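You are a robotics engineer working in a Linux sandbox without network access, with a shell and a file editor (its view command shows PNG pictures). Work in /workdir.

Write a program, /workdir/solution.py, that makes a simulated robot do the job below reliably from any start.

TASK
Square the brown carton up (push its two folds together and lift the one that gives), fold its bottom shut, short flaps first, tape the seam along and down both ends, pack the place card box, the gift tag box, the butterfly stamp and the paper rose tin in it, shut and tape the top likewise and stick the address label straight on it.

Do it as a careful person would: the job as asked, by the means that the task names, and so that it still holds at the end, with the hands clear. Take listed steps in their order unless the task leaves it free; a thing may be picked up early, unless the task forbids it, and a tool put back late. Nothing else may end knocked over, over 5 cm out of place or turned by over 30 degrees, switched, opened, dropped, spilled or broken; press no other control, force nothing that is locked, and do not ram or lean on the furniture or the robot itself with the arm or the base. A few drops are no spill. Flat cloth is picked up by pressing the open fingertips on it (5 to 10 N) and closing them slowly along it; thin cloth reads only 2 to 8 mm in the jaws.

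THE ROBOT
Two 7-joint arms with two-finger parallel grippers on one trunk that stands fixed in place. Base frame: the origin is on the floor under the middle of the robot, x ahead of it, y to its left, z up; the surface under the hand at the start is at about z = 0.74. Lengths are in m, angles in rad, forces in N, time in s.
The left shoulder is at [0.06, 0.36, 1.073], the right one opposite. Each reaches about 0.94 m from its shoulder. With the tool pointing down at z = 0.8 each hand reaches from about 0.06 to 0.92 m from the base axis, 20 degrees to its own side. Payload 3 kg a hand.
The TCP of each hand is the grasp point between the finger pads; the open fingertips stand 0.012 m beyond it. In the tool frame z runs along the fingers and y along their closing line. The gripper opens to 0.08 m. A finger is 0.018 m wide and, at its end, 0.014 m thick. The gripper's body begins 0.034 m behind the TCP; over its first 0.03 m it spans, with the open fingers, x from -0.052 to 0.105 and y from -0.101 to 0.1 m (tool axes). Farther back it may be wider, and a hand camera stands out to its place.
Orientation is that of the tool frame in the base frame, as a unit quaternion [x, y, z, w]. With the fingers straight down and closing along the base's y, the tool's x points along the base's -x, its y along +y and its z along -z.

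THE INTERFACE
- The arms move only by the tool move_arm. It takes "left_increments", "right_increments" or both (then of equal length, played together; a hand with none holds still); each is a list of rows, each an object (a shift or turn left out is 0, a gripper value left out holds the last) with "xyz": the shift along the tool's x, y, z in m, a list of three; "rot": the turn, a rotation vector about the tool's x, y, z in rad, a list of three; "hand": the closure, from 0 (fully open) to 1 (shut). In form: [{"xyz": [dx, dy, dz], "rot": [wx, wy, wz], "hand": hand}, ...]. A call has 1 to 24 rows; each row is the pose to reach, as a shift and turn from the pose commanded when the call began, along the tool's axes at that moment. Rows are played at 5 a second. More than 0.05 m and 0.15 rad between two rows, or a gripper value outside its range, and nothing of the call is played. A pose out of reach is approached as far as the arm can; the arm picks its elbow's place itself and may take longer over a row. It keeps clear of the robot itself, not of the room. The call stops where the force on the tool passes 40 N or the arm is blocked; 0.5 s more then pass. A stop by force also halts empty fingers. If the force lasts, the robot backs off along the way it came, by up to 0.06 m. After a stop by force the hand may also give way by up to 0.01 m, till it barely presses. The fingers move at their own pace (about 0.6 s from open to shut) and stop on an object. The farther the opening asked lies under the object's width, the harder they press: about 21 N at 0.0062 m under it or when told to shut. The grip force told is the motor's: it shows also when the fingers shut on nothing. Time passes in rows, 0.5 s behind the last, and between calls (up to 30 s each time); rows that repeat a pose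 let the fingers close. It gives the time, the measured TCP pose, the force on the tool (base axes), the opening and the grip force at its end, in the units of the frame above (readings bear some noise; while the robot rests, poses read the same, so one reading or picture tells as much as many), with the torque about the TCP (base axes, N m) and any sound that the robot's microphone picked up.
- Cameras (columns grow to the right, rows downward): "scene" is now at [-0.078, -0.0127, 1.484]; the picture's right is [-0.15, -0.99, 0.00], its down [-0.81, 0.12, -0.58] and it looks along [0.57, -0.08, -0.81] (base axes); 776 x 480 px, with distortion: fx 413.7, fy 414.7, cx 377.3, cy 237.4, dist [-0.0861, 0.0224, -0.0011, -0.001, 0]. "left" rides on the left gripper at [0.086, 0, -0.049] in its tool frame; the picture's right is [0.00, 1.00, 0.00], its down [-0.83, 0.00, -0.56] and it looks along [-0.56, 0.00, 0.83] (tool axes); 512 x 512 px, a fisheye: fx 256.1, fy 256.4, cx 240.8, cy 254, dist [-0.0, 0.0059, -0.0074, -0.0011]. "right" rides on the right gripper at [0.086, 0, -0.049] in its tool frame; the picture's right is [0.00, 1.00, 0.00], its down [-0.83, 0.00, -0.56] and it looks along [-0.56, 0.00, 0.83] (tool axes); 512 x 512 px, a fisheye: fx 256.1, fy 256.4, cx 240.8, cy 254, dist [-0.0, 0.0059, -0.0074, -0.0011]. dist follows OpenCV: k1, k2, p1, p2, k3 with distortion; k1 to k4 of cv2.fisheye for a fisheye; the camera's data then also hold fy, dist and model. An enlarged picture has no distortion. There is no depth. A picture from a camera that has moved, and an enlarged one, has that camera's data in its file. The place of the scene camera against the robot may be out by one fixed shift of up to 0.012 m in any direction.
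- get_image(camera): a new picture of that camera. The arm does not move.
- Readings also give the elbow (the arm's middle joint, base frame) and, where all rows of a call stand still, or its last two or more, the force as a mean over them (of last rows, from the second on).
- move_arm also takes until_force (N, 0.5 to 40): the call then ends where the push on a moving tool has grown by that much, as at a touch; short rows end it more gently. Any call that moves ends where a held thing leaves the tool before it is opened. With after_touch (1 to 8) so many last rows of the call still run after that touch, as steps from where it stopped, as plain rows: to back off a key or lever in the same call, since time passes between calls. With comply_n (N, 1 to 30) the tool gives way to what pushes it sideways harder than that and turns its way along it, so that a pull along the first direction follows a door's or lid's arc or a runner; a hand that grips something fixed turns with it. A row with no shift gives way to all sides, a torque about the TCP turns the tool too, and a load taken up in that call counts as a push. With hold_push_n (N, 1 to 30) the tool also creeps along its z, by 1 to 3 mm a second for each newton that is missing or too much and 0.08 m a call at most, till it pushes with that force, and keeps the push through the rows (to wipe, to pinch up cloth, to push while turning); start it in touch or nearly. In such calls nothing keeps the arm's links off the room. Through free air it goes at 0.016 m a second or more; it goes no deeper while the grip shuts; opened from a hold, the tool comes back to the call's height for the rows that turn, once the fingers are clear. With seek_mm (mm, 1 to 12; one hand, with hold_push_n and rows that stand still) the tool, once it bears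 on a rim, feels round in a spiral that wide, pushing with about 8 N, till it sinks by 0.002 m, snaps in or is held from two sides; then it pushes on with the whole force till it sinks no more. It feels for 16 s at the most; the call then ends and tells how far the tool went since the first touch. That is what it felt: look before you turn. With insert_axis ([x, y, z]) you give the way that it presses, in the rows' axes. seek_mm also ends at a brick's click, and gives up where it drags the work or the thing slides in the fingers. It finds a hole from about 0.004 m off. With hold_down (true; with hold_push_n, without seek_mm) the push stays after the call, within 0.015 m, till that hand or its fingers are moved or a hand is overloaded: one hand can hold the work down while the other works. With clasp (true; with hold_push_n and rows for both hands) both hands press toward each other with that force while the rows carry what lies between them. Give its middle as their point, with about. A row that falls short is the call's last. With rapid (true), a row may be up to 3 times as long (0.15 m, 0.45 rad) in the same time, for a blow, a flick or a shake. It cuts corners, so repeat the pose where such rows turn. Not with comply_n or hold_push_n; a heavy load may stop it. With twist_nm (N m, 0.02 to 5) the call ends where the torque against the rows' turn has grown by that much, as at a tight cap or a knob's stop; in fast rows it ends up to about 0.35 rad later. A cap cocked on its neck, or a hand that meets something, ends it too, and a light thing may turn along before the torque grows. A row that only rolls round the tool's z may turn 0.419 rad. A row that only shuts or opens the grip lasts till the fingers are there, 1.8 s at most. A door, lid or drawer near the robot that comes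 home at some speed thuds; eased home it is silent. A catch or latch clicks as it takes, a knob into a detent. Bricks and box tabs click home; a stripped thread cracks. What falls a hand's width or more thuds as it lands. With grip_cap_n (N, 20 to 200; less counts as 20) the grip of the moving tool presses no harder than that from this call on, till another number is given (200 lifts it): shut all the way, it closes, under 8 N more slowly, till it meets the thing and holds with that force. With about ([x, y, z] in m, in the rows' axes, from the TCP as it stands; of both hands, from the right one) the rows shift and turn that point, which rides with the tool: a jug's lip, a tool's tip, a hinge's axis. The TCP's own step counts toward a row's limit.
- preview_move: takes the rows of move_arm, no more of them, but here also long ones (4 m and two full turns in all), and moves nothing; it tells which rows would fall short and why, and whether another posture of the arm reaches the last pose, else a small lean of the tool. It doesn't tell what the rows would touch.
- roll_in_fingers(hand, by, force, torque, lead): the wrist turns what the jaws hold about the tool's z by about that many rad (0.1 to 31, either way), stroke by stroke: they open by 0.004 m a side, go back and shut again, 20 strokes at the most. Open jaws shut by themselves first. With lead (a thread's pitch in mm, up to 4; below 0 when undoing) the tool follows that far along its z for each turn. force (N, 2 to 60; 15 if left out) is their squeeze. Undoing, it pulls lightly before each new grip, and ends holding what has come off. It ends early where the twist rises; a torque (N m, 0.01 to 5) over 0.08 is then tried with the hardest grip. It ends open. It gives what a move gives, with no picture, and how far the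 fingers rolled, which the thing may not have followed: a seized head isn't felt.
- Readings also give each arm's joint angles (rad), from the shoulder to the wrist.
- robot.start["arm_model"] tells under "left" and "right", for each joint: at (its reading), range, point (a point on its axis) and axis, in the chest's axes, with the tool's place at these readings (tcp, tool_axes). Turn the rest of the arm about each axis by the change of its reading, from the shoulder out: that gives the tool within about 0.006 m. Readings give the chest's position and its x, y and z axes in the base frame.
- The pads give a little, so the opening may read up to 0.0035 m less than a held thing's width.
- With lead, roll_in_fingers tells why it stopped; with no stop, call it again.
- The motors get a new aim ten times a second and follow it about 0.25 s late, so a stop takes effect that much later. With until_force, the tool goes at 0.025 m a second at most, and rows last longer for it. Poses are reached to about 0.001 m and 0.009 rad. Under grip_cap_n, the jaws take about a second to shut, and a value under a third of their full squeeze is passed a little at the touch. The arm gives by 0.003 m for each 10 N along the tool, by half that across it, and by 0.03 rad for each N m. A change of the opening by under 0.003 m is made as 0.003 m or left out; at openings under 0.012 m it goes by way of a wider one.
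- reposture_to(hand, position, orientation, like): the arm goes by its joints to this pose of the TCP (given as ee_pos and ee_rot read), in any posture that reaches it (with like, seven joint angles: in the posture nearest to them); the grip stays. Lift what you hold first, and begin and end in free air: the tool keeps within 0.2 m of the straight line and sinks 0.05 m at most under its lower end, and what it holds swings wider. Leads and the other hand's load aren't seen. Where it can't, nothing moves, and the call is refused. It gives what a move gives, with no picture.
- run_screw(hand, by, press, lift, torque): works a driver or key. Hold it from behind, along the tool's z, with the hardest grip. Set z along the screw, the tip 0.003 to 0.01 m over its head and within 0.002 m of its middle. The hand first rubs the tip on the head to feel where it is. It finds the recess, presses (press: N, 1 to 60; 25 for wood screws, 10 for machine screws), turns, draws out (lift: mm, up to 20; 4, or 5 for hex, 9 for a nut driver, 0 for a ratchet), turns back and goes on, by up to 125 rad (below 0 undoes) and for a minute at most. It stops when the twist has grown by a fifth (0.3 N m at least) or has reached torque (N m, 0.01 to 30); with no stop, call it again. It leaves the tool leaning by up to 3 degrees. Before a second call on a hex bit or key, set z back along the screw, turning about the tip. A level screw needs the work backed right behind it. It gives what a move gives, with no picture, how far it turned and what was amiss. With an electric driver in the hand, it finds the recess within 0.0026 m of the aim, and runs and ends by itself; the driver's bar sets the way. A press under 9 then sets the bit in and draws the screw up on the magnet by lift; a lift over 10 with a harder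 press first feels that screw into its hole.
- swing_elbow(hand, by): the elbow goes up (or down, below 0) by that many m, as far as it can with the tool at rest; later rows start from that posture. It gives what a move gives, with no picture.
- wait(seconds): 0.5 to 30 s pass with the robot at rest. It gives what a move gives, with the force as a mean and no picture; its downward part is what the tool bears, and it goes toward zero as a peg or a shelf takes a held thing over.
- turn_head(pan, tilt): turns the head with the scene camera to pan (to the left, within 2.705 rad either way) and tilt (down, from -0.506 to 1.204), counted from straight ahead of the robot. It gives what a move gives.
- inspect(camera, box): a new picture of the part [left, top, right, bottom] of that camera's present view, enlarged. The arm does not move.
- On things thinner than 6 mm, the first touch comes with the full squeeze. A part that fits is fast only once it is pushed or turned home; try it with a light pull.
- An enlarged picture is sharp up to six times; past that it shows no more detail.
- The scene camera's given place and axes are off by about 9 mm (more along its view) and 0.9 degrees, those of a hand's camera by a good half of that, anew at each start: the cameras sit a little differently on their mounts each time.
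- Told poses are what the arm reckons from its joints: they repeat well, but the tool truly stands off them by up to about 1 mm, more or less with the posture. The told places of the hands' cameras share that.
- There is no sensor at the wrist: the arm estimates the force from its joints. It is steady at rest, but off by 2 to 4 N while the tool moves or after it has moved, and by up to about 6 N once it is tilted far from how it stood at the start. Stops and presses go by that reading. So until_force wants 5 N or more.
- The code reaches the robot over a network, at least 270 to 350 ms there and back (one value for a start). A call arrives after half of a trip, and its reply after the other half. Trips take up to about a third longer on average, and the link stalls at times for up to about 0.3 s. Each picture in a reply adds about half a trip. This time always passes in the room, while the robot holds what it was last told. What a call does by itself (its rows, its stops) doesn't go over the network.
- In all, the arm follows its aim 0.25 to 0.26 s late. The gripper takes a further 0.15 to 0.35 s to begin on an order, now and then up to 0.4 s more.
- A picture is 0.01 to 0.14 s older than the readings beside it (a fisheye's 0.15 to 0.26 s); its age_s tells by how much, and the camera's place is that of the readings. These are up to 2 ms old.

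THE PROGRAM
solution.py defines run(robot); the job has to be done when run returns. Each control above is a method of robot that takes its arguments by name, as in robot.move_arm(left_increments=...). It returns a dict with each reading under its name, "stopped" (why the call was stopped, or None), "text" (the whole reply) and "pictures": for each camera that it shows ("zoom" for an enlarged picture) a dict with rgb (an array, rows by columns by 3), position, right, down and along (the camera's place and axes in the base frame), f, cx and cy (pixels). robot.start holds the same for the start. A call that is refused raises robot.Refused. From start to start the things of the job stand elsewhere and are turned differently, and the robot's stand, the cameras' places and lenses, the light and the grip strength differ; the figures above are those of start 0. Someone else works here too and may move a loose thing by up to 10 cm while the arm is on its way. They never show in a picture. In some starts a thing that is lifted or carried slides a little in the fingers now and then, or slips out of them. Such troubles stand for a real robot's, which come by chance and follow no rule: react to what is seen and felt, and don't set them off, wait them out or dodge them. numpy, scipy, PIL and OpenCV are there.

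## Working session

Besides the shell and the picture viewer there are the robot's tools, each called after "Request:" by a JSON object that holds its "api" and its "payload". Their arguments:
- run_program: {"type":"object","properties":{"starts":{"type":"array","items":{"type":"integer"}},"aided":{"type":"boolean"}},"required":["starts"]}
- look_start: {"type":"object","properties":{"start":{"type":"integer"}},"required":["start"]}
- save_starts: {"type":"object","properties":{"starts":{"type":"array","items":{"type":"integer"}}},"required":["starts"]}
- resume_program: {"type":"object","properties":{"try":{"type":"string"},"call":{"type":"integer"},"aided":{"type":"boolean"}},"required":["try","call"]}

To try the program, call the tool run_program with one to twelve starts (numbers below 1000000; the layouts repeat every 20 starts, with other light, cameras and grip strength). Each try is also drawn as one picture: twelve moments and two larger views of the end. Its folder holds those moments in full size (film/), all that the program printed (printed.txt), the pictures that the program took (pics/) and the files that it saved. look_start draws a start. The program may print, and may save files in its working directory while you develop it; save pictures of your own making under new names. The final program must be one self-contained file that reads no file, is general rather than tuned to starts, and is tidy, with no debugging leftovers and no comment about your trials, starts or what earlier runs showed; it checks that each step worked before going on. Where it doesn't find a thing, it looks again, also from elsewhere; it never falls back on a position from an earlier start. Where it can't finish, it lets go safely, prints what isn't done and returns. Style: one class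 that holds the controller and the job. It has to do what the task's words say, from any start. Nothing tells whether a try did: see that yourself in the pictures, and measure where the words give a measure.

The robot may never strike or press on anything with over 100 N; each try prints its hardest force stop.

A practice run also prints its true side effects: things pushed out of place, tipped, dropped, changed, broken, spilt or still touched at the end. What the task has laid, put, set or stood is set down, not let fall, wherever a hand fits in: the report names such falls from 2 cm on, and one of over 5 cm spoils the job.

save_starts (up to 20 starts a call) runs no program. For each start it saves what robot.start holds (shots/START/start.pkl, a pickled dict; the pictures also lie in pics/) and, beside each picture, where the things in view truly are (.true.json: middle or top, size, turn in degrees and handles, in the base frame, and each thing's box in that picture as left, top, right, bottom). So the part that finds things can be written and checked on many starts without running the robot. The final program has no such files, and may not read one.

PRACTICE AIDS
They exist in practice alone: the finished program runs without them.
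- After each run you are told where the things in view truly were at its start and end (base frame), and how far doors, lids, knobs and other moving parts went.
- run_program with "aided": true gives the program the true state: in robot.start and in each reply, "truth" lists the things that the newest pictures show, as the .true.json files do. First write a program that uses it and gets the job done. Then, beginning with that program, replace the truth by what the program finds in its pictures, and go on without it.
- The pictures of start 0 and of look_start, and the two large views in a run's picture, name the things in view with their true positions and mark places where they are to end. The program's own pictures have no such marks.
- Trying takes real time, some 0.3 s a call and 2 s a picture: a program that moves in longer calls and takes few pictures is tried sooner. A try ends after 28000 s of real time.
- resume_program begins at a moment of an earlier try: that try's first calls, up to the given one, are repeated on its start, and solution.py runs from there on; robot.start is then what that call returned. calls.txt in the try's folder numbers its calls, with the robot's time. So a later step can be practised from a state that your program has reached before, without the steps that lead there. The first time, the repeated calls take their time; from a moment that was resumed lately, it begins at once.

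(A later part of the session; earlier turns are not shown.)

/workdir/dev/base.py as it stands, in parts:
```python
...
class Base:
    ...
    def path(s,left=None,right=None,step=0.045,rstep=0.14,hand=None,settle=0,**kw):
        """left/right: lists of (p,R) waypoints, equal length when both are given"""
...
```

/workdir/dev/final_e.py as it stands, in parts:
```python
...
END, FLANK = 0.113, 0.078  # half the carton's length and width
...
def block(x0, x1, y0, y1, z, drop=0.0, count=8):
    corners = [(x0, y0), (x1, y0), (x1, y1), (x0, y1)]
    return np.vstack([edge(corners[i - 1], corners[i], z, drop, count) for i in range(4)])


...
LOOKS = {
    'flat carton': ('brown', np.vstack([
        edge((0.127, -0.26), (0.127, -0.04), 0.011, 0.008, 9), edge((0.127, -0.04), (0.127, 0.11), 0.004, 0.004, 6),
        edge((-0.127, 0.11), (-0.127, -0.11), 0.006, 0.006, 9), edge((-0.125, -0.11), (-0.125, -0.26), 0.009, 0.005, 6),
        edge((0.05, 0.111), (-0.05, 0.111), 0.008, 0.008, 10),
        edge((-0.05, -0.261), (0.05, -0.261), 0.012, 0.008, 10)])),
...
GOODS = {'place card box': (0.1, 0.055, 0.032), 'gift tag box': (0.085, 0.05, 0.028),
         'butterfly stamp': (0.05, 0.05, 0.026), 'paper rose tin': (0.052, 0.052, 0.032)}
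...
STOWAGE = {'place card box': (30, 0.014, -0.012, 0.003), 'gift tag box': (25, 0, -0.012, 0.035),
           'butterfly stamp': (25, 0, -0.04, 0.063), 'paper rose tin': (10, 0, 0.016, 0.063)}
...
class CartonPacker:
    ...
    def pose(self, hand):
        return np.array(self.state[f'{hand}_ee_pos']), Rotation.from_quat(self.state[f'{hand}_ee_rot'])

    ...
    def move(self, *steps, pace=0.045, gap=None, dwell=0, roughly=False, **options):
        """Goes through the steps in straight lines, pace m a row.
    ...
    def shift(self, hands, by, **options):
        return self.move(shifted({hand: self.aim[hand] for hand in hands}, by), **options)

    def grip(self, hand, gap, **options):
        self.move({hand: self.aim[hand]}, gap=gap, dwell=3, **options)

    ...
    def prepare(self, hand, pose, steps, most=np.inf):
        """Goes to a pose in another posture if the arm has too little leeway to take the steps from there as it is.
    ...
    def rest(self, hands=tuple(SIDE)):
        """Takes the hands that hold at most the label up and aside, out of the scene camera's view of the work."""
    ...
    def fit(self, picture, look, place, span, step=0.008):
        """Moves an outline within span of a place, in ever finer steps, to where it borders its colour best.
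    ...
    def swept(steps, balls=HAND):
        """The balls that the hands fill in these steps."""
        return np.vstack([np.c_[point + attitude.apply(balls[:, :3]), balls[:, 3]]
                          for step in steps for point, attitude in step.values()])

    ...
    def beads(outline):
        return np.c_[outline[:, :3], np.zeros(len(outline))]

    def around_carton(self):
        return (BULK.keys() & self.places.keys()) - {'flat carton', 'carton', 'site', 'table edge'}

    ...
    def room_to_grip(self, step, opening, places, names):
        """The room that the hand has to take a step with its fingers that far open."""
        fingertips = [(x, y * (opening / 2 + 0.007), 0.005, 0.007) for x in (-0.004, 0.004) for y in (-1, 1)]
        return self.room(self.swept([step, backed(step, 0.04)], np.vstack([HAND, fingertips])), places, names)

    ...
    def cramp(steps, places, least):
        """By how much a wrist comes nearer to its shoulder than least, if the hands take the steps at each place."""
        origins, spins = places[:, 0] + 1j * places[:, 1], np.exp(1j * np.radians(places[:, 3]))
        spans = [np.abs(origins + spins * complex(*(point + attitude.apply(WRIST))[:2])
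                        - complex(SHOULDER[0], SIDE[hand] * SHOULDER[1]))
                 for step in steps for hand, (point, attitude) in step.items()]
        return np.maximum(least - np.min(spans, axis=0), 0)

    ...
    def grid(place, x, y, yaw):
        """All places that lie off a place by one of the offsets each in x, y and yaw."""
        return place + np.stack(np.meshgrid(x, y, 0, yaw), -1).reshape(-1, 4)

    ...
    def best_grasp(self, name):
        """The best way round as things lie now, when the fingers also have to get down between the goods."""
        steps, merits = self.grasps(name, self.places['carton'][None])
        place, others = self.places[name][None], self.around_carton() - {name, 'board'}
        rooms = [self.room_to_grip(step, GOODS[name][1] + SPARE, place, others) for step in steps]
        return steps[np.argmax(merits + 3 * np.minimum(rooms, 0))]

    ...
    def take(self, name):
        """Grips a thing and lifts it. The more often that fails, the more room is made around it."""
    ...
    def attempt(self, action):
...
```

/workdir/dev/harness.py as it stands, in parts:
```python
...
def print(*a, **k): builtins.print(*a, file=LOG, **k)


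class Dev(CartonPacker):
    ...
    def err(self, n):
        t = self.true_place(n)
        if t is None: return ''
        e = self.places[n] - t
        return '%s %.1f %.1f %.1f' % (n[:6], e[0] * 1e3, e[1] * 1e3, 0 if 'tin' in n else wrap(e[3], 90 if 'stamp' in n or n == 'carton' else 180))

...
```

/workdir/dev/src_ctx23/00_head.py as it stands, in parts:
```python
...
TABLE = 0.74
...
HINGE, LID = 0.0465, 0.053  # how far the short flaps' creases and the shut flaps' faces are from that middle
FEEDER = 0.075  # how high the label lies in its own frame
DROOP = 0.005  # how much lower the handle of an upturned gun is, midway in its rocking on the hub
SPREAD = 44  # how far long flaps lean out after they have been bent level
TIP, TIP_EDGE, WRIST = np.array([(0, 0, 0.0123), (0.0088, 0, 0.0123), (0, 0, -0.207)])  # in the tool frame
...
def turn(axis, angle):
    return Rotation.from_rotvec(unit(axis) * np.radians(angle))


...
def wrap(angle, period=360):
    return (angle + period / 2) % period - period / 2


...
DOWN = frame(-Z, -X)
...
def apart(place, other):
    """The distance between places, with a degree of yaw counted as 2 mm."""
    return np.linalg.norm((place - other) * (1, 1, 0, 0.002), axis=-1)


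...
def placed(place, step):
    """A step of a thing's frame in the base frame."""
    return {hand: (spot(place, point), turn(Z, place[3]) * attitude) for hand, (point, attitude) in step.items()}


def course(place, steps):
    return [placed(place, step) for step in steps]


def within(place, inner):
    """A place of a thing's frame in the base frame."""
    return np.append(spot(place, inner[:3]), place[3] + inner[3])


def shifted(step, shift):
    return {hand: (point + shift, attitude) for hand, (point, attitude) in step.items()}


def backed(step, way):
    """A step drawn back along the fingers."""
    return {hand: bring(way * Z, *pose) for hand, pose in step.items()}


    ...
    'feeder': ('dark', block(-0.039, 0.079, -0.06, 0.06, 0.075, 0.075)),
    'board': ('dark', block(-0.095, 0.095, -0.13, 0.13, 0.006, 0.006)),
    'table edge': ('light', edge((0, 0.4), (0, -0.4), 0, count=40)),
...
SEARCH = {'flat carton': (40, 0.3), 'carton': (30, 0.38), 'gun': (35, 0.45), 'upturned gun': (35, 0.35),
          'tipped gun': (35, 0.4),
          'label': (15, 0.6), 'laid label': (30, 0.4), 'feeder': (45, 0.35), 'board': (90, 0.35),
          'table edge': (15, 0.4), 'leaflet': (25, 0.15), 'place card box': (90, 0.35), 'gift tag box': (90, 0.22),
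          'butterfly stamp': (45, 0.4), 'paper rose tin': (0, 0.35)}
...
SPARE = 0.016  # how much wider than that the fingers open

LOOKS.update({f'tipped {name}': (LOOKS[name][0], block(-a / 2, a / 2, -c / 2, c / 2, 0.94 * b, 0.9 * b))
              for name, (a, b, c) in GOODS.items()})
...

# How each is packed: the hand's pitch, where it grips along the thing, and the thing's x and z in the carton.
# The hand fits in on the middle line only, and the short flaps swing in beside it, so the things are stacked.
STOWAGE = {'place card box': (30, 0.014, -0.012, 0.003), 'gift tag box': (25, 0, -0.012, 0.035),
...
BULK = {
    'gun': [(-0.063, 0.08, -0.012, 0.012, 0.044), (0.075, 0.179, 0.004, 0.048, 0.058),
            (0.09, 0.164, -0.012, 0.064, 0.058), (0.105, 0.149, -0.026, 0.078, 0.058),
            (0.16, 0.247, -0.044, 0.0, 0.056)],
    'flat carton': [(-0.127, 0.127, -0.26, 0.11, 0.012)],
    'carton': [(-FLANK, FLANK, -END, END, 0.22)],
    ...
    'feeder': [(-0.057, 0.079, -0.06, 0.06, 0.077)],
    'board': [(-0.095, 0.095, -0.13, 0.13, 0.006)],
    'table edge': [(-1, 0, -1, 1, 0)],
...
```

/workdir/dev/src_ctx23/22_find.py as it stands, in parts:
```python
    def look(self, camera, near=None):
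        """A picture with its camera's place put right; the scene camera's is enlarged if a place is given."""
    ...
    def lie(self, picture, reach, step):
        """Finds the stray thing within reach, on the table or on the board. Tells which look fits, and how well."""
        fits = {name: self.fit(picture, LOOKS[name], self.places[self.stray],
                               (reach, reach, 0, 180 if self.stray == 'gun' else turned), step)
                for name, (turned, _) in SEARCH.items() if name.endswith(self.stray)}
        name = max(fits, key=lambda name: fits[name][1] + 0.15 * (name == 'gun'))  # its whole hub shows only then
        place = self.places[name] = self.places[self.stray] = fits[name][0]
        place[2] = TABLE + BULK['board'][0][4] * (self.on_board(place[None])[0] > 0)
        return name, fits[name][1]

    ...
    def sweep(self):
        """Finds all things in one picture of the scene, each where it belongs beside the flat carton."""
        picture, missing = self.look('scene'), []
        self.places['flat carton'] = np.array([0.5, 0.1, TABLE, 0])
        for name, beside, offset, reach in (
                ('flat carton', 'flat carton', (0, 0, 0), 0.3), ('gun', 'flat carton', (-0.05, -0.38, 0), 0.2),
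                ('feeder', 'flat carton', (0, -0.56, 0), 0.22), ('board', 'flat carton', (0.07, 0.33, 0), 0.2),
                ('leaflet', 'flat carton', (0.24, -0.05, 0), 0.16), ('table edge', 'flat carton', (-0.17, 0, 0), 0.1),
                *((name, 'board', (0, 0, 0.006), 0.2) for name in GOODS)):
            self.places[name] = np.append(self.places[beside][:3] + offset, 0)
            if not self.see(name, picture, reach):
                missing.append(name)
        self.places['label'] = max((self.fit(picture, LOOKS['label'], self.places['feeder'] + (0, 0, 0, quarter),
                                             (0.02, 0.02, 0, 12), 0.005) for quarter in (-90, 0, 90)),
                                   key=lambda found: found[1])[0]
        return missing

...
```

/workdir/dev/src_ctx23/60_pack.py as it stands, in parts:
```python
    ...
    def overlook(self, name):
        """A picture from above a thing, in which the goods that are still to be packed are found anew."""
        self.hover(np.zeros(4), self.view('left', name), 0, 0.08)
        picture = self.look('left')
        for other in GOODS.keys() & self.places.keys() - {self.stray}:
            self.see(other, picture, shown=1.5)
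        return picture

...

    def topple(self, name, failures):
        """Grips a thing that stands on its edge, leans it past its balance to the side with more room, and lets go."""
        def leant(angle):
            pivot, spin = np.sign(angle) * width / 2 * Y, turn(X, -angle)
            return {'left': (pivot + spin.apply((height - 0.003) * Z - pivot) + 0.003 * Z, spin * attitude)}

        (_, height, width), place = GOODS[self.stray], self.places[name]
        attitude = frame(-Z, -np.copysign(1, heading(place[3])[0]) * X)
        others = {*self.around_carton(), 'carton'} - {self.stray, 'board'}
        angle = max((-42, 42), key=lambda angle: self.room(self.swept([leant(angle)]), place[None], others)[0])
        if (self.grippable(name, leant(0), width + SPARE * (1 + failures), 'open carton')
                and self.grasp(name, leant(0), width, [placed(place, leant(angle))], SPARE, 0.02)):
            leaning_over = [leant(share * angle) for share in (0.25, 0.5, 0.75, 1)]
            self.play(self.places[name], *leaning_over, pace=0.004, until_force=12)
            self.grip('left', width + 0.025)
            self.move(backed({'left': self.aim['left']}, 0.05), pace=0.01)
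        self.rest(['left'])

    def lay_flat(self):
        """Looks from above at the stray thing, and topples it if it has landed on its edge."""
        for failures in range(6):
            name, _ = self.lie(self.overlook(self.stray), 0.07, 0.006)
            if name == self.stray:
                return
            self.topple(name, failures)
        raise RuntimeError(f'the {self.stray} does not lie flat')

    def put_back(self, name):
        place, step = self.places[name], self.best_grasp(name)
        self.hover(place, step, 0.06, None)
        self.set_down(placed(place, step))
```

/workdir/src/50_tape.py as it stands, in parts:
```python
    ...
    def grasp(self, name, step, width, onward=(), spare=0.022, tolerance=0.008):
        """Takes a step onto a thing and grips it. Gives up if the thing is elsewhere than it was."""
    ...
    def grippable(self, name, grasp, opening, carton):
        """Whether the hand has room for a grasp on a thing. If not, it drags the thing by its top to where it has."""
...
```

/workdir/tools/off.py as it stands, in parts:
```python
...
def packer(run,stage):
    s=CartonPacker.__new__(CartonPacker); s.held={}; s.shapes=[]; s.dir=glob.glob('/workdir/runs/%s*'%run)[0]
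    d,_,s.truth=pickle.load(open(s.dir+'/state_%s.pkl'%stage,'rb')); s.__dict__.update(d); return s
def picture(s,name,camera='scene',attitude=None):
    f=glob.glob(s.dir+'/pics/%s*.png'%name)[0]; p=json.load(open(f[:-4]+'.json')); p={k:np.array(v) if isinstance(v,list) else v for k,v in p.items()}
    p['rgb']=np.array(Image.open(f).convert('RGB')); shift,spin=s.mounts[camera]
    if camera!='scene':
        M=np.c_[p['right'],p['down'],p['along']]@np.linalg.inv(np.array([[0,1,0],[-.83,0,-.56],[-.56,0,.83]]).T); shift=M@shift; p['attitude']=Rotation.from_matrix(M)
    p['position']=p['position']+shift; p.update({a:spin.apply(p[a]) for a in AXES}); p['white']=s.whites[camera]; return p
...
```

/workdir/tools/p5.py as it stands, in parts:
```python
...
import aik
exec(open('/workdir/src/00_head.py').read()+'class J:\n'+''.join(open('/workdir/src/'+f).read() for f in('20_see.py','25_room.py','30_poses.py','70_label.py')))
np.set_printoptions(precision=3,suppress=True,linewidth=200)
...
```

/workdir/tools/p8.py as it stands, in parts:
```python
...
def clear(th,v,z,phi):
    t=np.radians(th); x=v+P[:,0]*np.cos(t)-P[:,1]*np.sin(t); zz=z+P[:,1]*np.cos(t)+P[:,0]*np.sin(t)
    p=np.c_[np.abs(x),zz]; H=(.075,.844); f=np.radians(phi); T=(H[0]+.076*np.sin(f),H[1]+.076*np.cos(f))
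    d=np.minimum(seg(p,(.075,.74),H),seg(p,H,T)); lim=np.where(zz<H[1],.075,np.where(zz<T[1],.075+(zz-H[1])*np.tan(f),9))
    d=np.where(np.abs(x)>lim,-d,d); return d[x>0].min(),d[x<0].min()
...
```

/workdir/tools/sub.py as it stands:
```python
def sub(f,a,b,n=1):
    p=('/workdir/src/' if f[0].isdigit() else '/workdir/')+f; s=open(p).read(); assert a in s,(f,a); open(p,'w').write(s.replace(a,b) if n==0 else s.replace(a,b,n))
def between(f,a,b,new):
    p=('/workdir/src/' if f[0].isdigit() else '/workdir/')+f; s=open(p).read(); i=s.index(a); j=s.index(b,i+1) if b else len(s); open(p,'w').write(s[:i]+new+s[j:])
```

View /tmp/m.png

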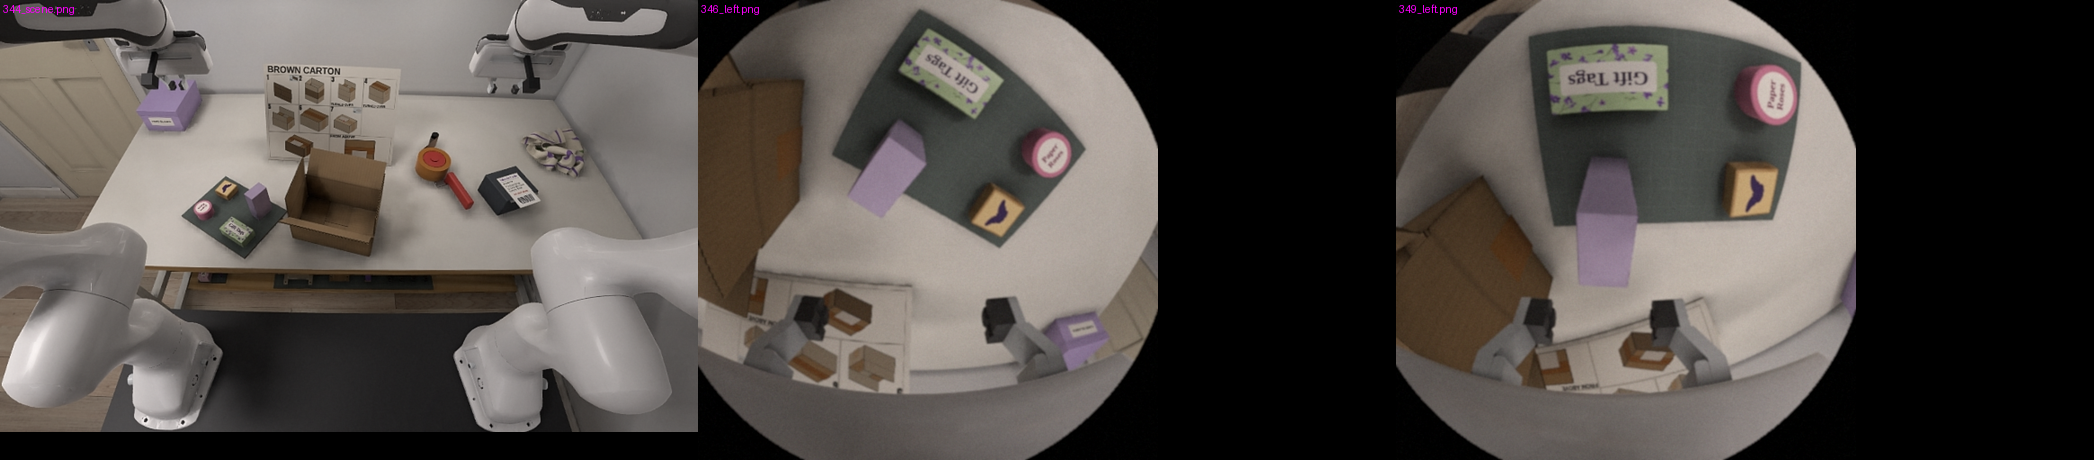

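```bash
cd /workdir; cat > /tmp/up.py <<'E'
exec(open('/workdir/tools/off.py').read())
s=packer('146_start358',1); s.dir='/workdir/runs/145_start358'
a,b,c=GOODS['place card box']
looks={'flat':LOOKS['place card box'],'tipped':LOOKS['tipped place card box'],'up':('purple',block(-b/2,b/2,-c/2,c/2,a,a))}
ims=[]
for n,cam,reach,step in (('344_scene','scene',0.25,0.008),('346_left','left',0.07,0.006),('349_left','left',0.07,0.006),('356_left','left',0.07,0.006),('375_left','left',0.07,0.006)):
    p=picture(s,n,cam); out=[]
    for k,l in looks.items():
        pl,sc=s.fit(p,l,(0.47,0.23,0.746,0),(reach,reach,0,90),step); out.append('%s %s %.2f'%(k,pl,sc))
    print(n,*out,sep=' | ')
E
python3 /tmp/up.py
```

```text
344_scene | flat [ 0.486  0.246  0.746 30.553] 0.41 | tipped [ 0.457  0.245  0.746 26.41 ] 0.42 | up [  0.458   0.23    0.746 -39.387] 0.59
346_left | flat [  0.482   0.229   0.746 -33.187] 0.35 | tipped [  0.464   0.229   0.746 -33.777] 0.44 | up [  0.46    0.231   0.746 -38.438] 0.83
349_left | flat [  0.503   0.202   0.746 -37.928] 0.68 | tipped [  0.489   0.221   0.746 -37.113] 0.49 | up [  0.46    0.233   0.746 -37.726] 0.91
356_left | flat [  0.482   0.196   0.746 -38.323] 0.61 | tipped [  0.474   0.215   0.746 -42.951] 0.64 | up [  0.462   0.234   0.746 -43.421] 0.78
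375_left | flat [  0.484   0.196   0.746 -37.533] 0.62 | tipped [  0.475   0.215   0.746 -40.449] 0.67 | up [  0.461   0.233   0.746 -42.709] 0.83
```

```bash
cd /workdir; python3 - <<'E'
exec(open('/workdir/tools/sub.py').read())
between('00_head.py',"LOOKS.update({f'tipped {name}'","\n# How each is packed",'''# The same for one that has landed on its edge or on its end.
UPSET = {f'{how} {name}': size for name, (a, b, c) in GOODS.items()
         for how, size in (('tipped', (a, c, b)), ('upended', (b, c, a))) if how == 'tipped' or a > b}
LOOKS.update({name: (LOOKS[name.split(' ', 1)[1]][0], block(-a / 2, a / 2, -b / 2, b / 2, c - 0.003, c - 0.005))
              for name, (a, b, c) in UPSET.items()})
SEARCH.update({name: (90, 0.22) for name in UPSET})
''')
between('60_pack.py',"    def topple(self, name, failures):","    def put_back(",'''    def topple(self, name, failures):
        """Grips a thing that stands on its edge or end, leans it past its balance where it can lie, and lets go."""
        def leant(yaw, angle=0):
            pivot, spin = np.sign(angle) * width / 2 * Y, turn(X, -angle)
            return {'left': (pivot + spin.apply((height - 0.003) * Z - pivot) + 0.003 * Z, spin * turn(Z, yaw) * DOWN)}

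        def ease(yaw):
            room = self.room_to_grip(leant(yaw), spans[yaw] + SPARE, place[None], others)[0]
            return min(room, 0.01) - abs(wrap(place[3] + yaw)) / 20000

        def landing(side):
            arc = [leant(yaw, side * angle) for angle in np.linspace(0, 42, 5)]
            lies = np.array([0, side * (width + height) / 2, 0, 0])
            outline = self.beads(block(-length / 2, length / 2, -height / 2, height / 2, -0.01)) + lies
            room = np.minimum(self.room(outline, places, [*others, 'table edge']),
                              self.room(self.swept(arc), places, others))
            merit = np.minimum(room, 0.02) - 0.05 * apart(places, place) - self.cramp(arc, places, 0.3) / 4
            return merit.max(), side, places[merit.argmax()], arc, lies

        (length, width, height), place = UPSET[name], self.places[name]
        others = {*self.around_carton(), 'open carton'} - {self.stray, 'board'}
        spans = {0: width, 180: width, **({90: length, 270: length} if height > length else {})}
        yaw = max(spans, key=ease)
        places = self.grid(np.r_[place[:2], TABLE + BOARD, place[3]], *[np.arange(-12, 13) * 0.01] * 2, (-45, 0, 45))
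        _, _, goal, arc, lies = max(landing(1), landing(-1))
        lifted = [placed(there, shifted(arc[0], 0.045 * Z)) for there in (place, goal) if apart(goal, place) > 0]
        way = lifted + course(goal, arc)
        if (self.grippable(name, arc[0], spans[yaw] + SPARE * (1 + failures), 'open carton')
                and self.grasp(name, arc[0], spans[yaw], way, SPARE, 0.02)):
            self.move(*way, pace=0.004, until_force=12)
            self.grip('left', spans[yaw] + 0.025)
            self.places[self.stray] = within(goal, lies)
            self.move(backed({'left': self.aim['left']}, 0.05), pace=0.01)
        self.rest(['left'])

    def lay_flat(self):
        """Looks from above at the stray thing, and topples it if it has landed on its edge or end."""
        for failures in range(6):
            name, _ = self.lie(self.overlook(self.stray), 0.07, 0.006)
            if name == self.stray:
                return
            self.topple(name, failures)
        raise RuntimeError(f'the {self.stray} does not lie flat')

''')
sub('00_head.py',"FEEDER = 0.075  # how high the label lies in its own frame\n","FEEDER = 0.075  # how high the label lies in its own frame\nBOARD = 0.006  # how thick the board is on which the goods lie\n")
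sub('00_head.py',"block(-0.095, 0.095, -0.13, 0.13, 0.006, 0.006)","block(-0.095, 0.095, -0.13, 0.13, BOARD, BOARD)")
sub('00_head.py',"[(-0.095, 0.095, -0.13, 0.13, 0.006)]","[(-0.095, 0.095, -0.13, 0.13, BOARD)]")
sub('22_find.py',"TABLE + BULK['board'][0][4] * (","TABLE + BOARD * (")
sub('22_find.py',"(name, 'board', (0, 0, 0.006), 0.2)","(name, 'board', (0, 0, BOARD), 0.2)")
E
ls runs | grep -v "^14[5-7]" | awk -F_ '{print $1}' | sort -u | tr '\n' ' '; echo; grep -l "topple\b" runs/*/log.txt | head -30; du -sh runs
```

```text
002 003 004 005 006 007 008 009 010 011 012 013 014 015 016 017 018 019 020 021 022 023 024 025 026 027 028 029 030 031 032 033 034 035 036 037 038 039 040 041 042 043 044 045 046 047 048 049 050 051 052 053 054 055 056 057 058 059 060 061 062 063 064 065 066 067 068 069 070 071 072 073 074 075 076 077 078 079 080 081 082 083 084 085 086 087 088 089 090 091 092 093 094 095 096 097 098 099 100 101 102 103 104 105 106 107 108 109 110 111 112 113 114 115 116 117 118 119 120 121 122 123 124 125 126 127 128 129 130 131 132 133 134 135 136 137 138 139 140 141 142 143 144 
runs/094_start126/log.txt
runs/095_start153/log.txt
runs/108_start223/log.txt
13G	runs
```

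```bash
cd /workdir; ls runs/146_start358/pics | grep png | tr '\n' ' '; ls -d runs/1[0-4]*/state_1.pkl | wc -l; cat > /tmp/up2.py <<'E'
exec(open('/workdir/tools/off.py').read())
import os
from multiprocessing import Pool
def one(d):
    s=packer(d.split('/')[-2],1)
    lefts=sorted(os.path.basename(f)[:-4] for f in glob.glob(s.dir+'/pics/*_left.png'))
    scenes=sorted(os.path.basename(f)[:-4] for f in glob.glob(s.dir+'/pics/*_scene.png'))
    out=d.split('/')[-2]
    for cam,n,reach,step in (('left',lefts[2],0.07,0.006),('scene',scenes[2],0.12,0.008)):
        p=picture(s,n,cam)
        for name in ('place card box','gift tag box'):
            pl=s.places[name].copy(); pl[:2]+=0.01; pl[3]=0
            out+=' | '+' '.join('%.2f'%s.fit(p,LOOKS[k+name],pl,(reach,reach,0,90),step)[1] for k in ('','tipped ','upended '))
    return out
ds=sorted(glob.glob('/workdir/runs/1[0-4]*/state_1.pkl'))[-30:]
with Pool(4) as P:
    for o in P.map(one,ds): print(o)
E
time python3 /tmp/up2.py; nproc
```

```text
000_left.png 000_right.png 000_scene.png 008_scene.png 009_left.png 010_right.png 013_left.png 014_left.png 015_right.png 016_right.png 019_right.png 024_scene.png 025_scene.png 91
122_start236 | 0.84 0.46 0.52 | 0.56 0.32 0.41 | 0.82 0.47 0.49 | 0.46 0.40 0.42
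122_start242 | 0.91 0.49 0.74 | 0.51 0.36 0.42 | 0.86 0.41 0.48 | 0.43 0.34 0.36
122_start247 | 0.95 0.40 0.74 | 0.48 0.34 0.48 | 0.83 0.42 0.61 | 0.49 0.36 0.42
122_start249 | 0.72 0.40 0.38 | 0.62 0.32 0.32 | 0.72 0.57 0.40 | 0.50 0.44 0.40
123_start236 | 0.85 0.47 0.52 | 0.56 0.32 0.41 | 0.82 0.46 0.49 | 0.47 0.40 0.42
123_start247 | 0.95 0.43 0.74 | 0.49 0.35 0.47 | 0.83 0.42 0.67 | 0.50 0.36 0.42
123_start249 | 0.71 0.39 0.39 | 0.64 0.33 0.27 | 0.73 0.57 0.41 | 0.51 0.44 0.40
123_start258 | 0.81 0.44 0.48 | 0.51 0.27 0.25 | 0.71 0.39 0.61 | 0.50 0.29 0.48
124_start247 | 0.95 0.41 0.75 | 0.48 0.35 0.49 | 0.83 0.42 0.61 | 0.49 0.37 0.42
124_start249 | 0.72 0.39 0.38 | 0.65 0.33 0.27 | 0.72 0.57 0.41 | 0.51 0.45 0.42
125_start236 | 0.85 0.47 0.50 | 0.56 0.30 0.41 | 0.82 0.40 0.46 | 0.45 0.39 0.41
125_start240 | 0.90 0.49 0.70 | 0.57 0.33 0.44 | 0.86 0.46 0.46 | 0.43 0.39 0.38
125_start241 | 0.91 0.47 0.44 | 0.47 0.27 0.42 | 0.92 0.87 0.47 | 0.48 0.48 0.40
125_start247 | 0.94 0.41 0.74 | 0.49 0.34 0.47 | 0.84 0.42 0.62 | 0.51 0.37 0.43
125_start249 | 0.72 0.40 0.38 | 0.65 0.32 0.29 | 0.73 0.58 0.40 | 0.51 0.44 0.39
125_start258 | 0.81 0.45 0.47 | 0.52 0.27 0.26 | 0.73 0.39 0.64 | 0.51 0.30 0.47
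132_start270 | 0.79 0.46 0.47 | 0.40 0.21 0.24 | 0.73 0.70 0.43 | 0.42 0.48 0.36
132_start279 | 0.92 0.48 0.50 | 0.41 0.27 0.22 | 0.86 0.37 0.48 | 0.43 0.34 0.36
132_start280 | 0.93 0.49 0.57 | 0.62 0.34 0.47 | 0.82 0.49 0.47 | 0.49 0.44 0.41
134_start300 | 0.95 0.48 0.50 | 0.42 0.24 0.29 | 0.88 0.60 0.49 | 0.39 0.37 0.35
134_start304 | 0.67 0.46 0.46 | 0.49 0.22 0.32 | 0.87 0.83 0.45 | 0.38 0.41 0.33
140_start310 | 0.82 0.38 0.50 | 0.28 0.28 0.35 | 0.73 0.70 0.43 | 0.49 0.61 0.47
140_start312 | 0.97 0.46 0.55 | 0.43 0.27 0.40 | 0.84 0.45 0.48 | 0.53 0.39 0.44
140_start315 | 0.97 0.42 0.75 | 0.41 0.29 0.45 | 0.85 0.42 0.57 | 0.48 0.29 0.39
144_start323 | 0.94 0.47 0.48 | 0.46 0.29 0.40 | 0.82 0.64 0.46 | 0.40 0.36 0.35
144_start330 | 0.82 0.49 0.50 | 0.44 0.29 0.27 | 0.68 0.68 0.40 | 0.44 0.52 0.40
144_start335 | 0.97 0.50 0.46 | 0.38 0.30 0.43 | 0.88 0.42 0.60 | 0.40 0.31 0.37
144_start339 | 0.97 0.48 0.54 | 0.38 0.25 0.24 | 0.83 0.43 0.52 | 0.48 0.39 0.39
146_start356 | 0.88 0.49 0.29 | 0.61 0.31 0.40 | 0.83 0.47 0.44 | 0.40 0.32 0.40
146_start358 | 0.89 0.48 0.50 | 0.59 0.38 0.30 | 0.75 0.39 0.55 | 0.58 0.34 0.56
2
real	0m26.112s
user	0m49.145s
sys	0m1.945s
```

```bash
cd /workdir; sed -n '/^def EXTRA/,$p' runs/095_start153/solution.py | cut -c1-240; grep -v "see\|STRAIN" runs/095_start153/log.txt | tail -30 | cut -c1-200
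```

```text
def EXTRA(s):
    """tip goods on purpose, then recover"""
    s.places['carton'] = s.places.pop('flat carton') + (0, -0.08, 0, 0); s.shapes = []
    rng = np.random.default_rng(int(abs(s.places['gun'][0]) * 1e6))
    for rep in range(2):
      for n in GOODS:
        L, W, H = GOODS[n]
        try:
            if not any(s.grasp(n, s.best_grasp(n), W, spare=sp) for sp in (0.016, 0.01, 0.005)): print('NOGRIP', n); return
            s.shift(['left'], 0.04 * Z, pace=0.01); p, R = s.aim['left']
            h = rng.uniform(0.05, 0.2); q = R * turn(X, rng.choice([-1, 1]) * (rng.uniform(25, 50) if rep == 0 else rng.uniform(0, 15)))
            s.move({'left': (p + h * Z, R)}, {'left': (p + h * Z, q)}, roughly=True); s.grip('left', 0.08)
            s.stray, s.places[n] = n, np.append(s.pose('left')[0][:2], (TABLE, 0)); s.rest(); s.look('scene'); t = s.truth[n]
            print('DROP', n, 'h %.2f' % h, t['centre'], 'tilt', t['tilt'], 'yaw', t['yaw'])
            for k in range(2):
                try: s.find_stray(); break
                except RuntimeError as e: print('  ERR', e); s.let_go()
            s.rest(); s.look('scene'); t = s.truth[n]; print('  END', t['centre'], 'tilt', t['tilt'], s.err(n), 'z %.3f' % s.places[n][2])
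            if s.stray: return
        except RuntimeError as e: print('  ERR2', e); return
== 1 find the things: call 20 t 35   wall -0.82
DROP place card box h 0.17 [0.38, 0.367, 0.762] tilt 0 yaw 131.0
  END [0.38, 0.367, 0.762] tilt 0 place  -1.5 0.7 0.6 z 0.740
DROP gift tag box h 0.18 [0.373, 0.438, 0.771] tilt 90 yaw -99.0
  END [0.349, 0.463, 0.76] tilt 0 gift t -0.8 -1.6 -0.2 z 0.740
DROP butterfly stamp h 0.15 [0.508, 0.456, 0.759] tilt 0 yaw 143.0
  END [0.508, 0.456, 0.759] tilt 0 butter -1.8 1.6 -0.3 z 0.740
DROP paper rose tin h 0.08 [0.513, 0.61, 0.759] tilt 172 yaw -171.0
  END [0.513, 0.61, 0.759] tilt 172 paper  -1.4 0.7 0.0 z 0.740
DROP place card box h 0.17 [0.378, 0.368, 0.762] tilt 0 yaw 125.0
  END [0.378, 0.368, 0.762] tilt 0 place  -1.5 1.6 0.6 z 0.740
DROP gift tag box h 0.17 [0.349, 0.461, 0.76] tilt 0 yaw 134.0
  END [0.349, 0.461, 0.76] tilt 0 gift t -0.4 0.1 0.5 z 0.740
DROP butterfly stamp h 0.19 [0.508, 0.455, 0.759] tilt 0 yaw 144.0
  END [0.508, 0.455, 0.759] tilt 0 butter -2.2 0.6 0.0 z 0.740
DROP paper rose tin h 0.15 [0.518, 0.595, 0.759] tilt 172 yaw -160.0
  END [0.518, 0.595, 0.759] tilt 172 paper  -1.3 1.0 0.0 z 0.740
```

```bash
cd /workdir; python3 - <<'E'
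exec(open('/workdir/tools/sub.py').read())
sub('22_find.py',"""        name = max(fits, key=lambda name: fits[name][1] + 0.15 * (name == 'gun'))  # its whole hub shows only then
""","""        odds = {'gun': 0.15, f'upended {self.stray}': -0.04}  # the gun's whole hub shows only if it lies right side up
        name = max(fits, key=lambda name: fits[name][1] + odds.get(name, 0))
""")
E
cat > dev/x50.py <<'E'

def EXTRA(s):
    s.places['carton'] = s.places.pop('flat carton'); s.shapes = []
    rng = np.random.default_rng(int(abs(s.places['gun'][0]) * 1e6))
    topple = s.topple; fit = s.fit; lie = s.lie
    def t2(name, failures): print('  TOPPLE', name, failures, s.places[name], '#%d' % Dev.calls); topple(name, failures); print('  TO', s.places[s.stray])
    def l2(*a):
        s.scores = []; r = lie(*a); print('  LIE', r[0], np.round(s.scores, 2)); return r
    s.topple, s.lie = t2, l2
    def settle(n, tag):
        s.stray, s.places[n] = n, np.append(s.pose('left')[0][:2], (TABLE, 0)); s.rest(); s.look('scene'); t = s.truth[n]
        print('DROP', n, tag, t['centre'], 'tilt', t['tilt'], 'yaw', t['yaw'], t['foot_top_z'])
        ok = s.attempt(lambda: None)
        s.rest(); s.look('scene'); t = s.truth[n]; print('  END', ok, t['centre'], 'tilt', t['tilt'], s.err(n), 'z %.3f' % s.places[n][2])
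        return ok
    for n in list(GOODS)[:2]:
        L, W, H = GOODS[n]
        old = STOWAGE[n]; STOWAGE[n] = (38, -L / 2 + 0.015, *old[2:])
        try:
            step = s.best_grasp(n); place = s.places[n]
            if not any(s.grasp(n, step, W, spare=sp) for sp in (0.016, 0.01, 0.005)): print('NOGRIP', n); continue
        finally: STOWAGE[n] = old
        s.shift(['left'], 0.04 * Z, pace=0.01); p, R = s.aim['left']
        q = R * turn(Y, 86 * np.sign(R.apply(Y) @ np.cross(Z, R.apply(Z))))
        at = np.r_[place[:2], TABLE + 0.006 + L - 0.015 + 0.012]
        s.move({'left': (p + 0.15 * Z, R)}); s.prepare('left', (p + 0.15 * Z, R), [{'left': (at + 0.1 * Z, q)}, {'left': (at, q)}])
        s.move({'left': (at + 0.1 * Z, q)}, roughly=True); s.move({'left': (at, q)}, pace=0.005, until_force=8, roughly=True); s.grip('left', 0.08)
        s.move(backed({'left': s.aim['left']}, 0.05), roughly=True)
        if not settle(n, 'upend'): return
    for n in GOODS:
        L, W, H = GOODS[n]
        s.overlook(n); s.take(n); s.held.clear(); p, R = s.aim['left']
        q = R * turn(X, rng.choice([-1, 1]) * rng.uniform(45, 60)); h = rng.uniform(0.07, 0.12)
        s.move({'left': (p + h * Z, R)}, {'left': (p + h * Z, q)}, roughly=True); s.grip('left', 0.08)
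        if not settle(n, 'tip'): return
E
python3 tools/build.py 0 1 -x dev/x50.py
```

```text
(no output)
```

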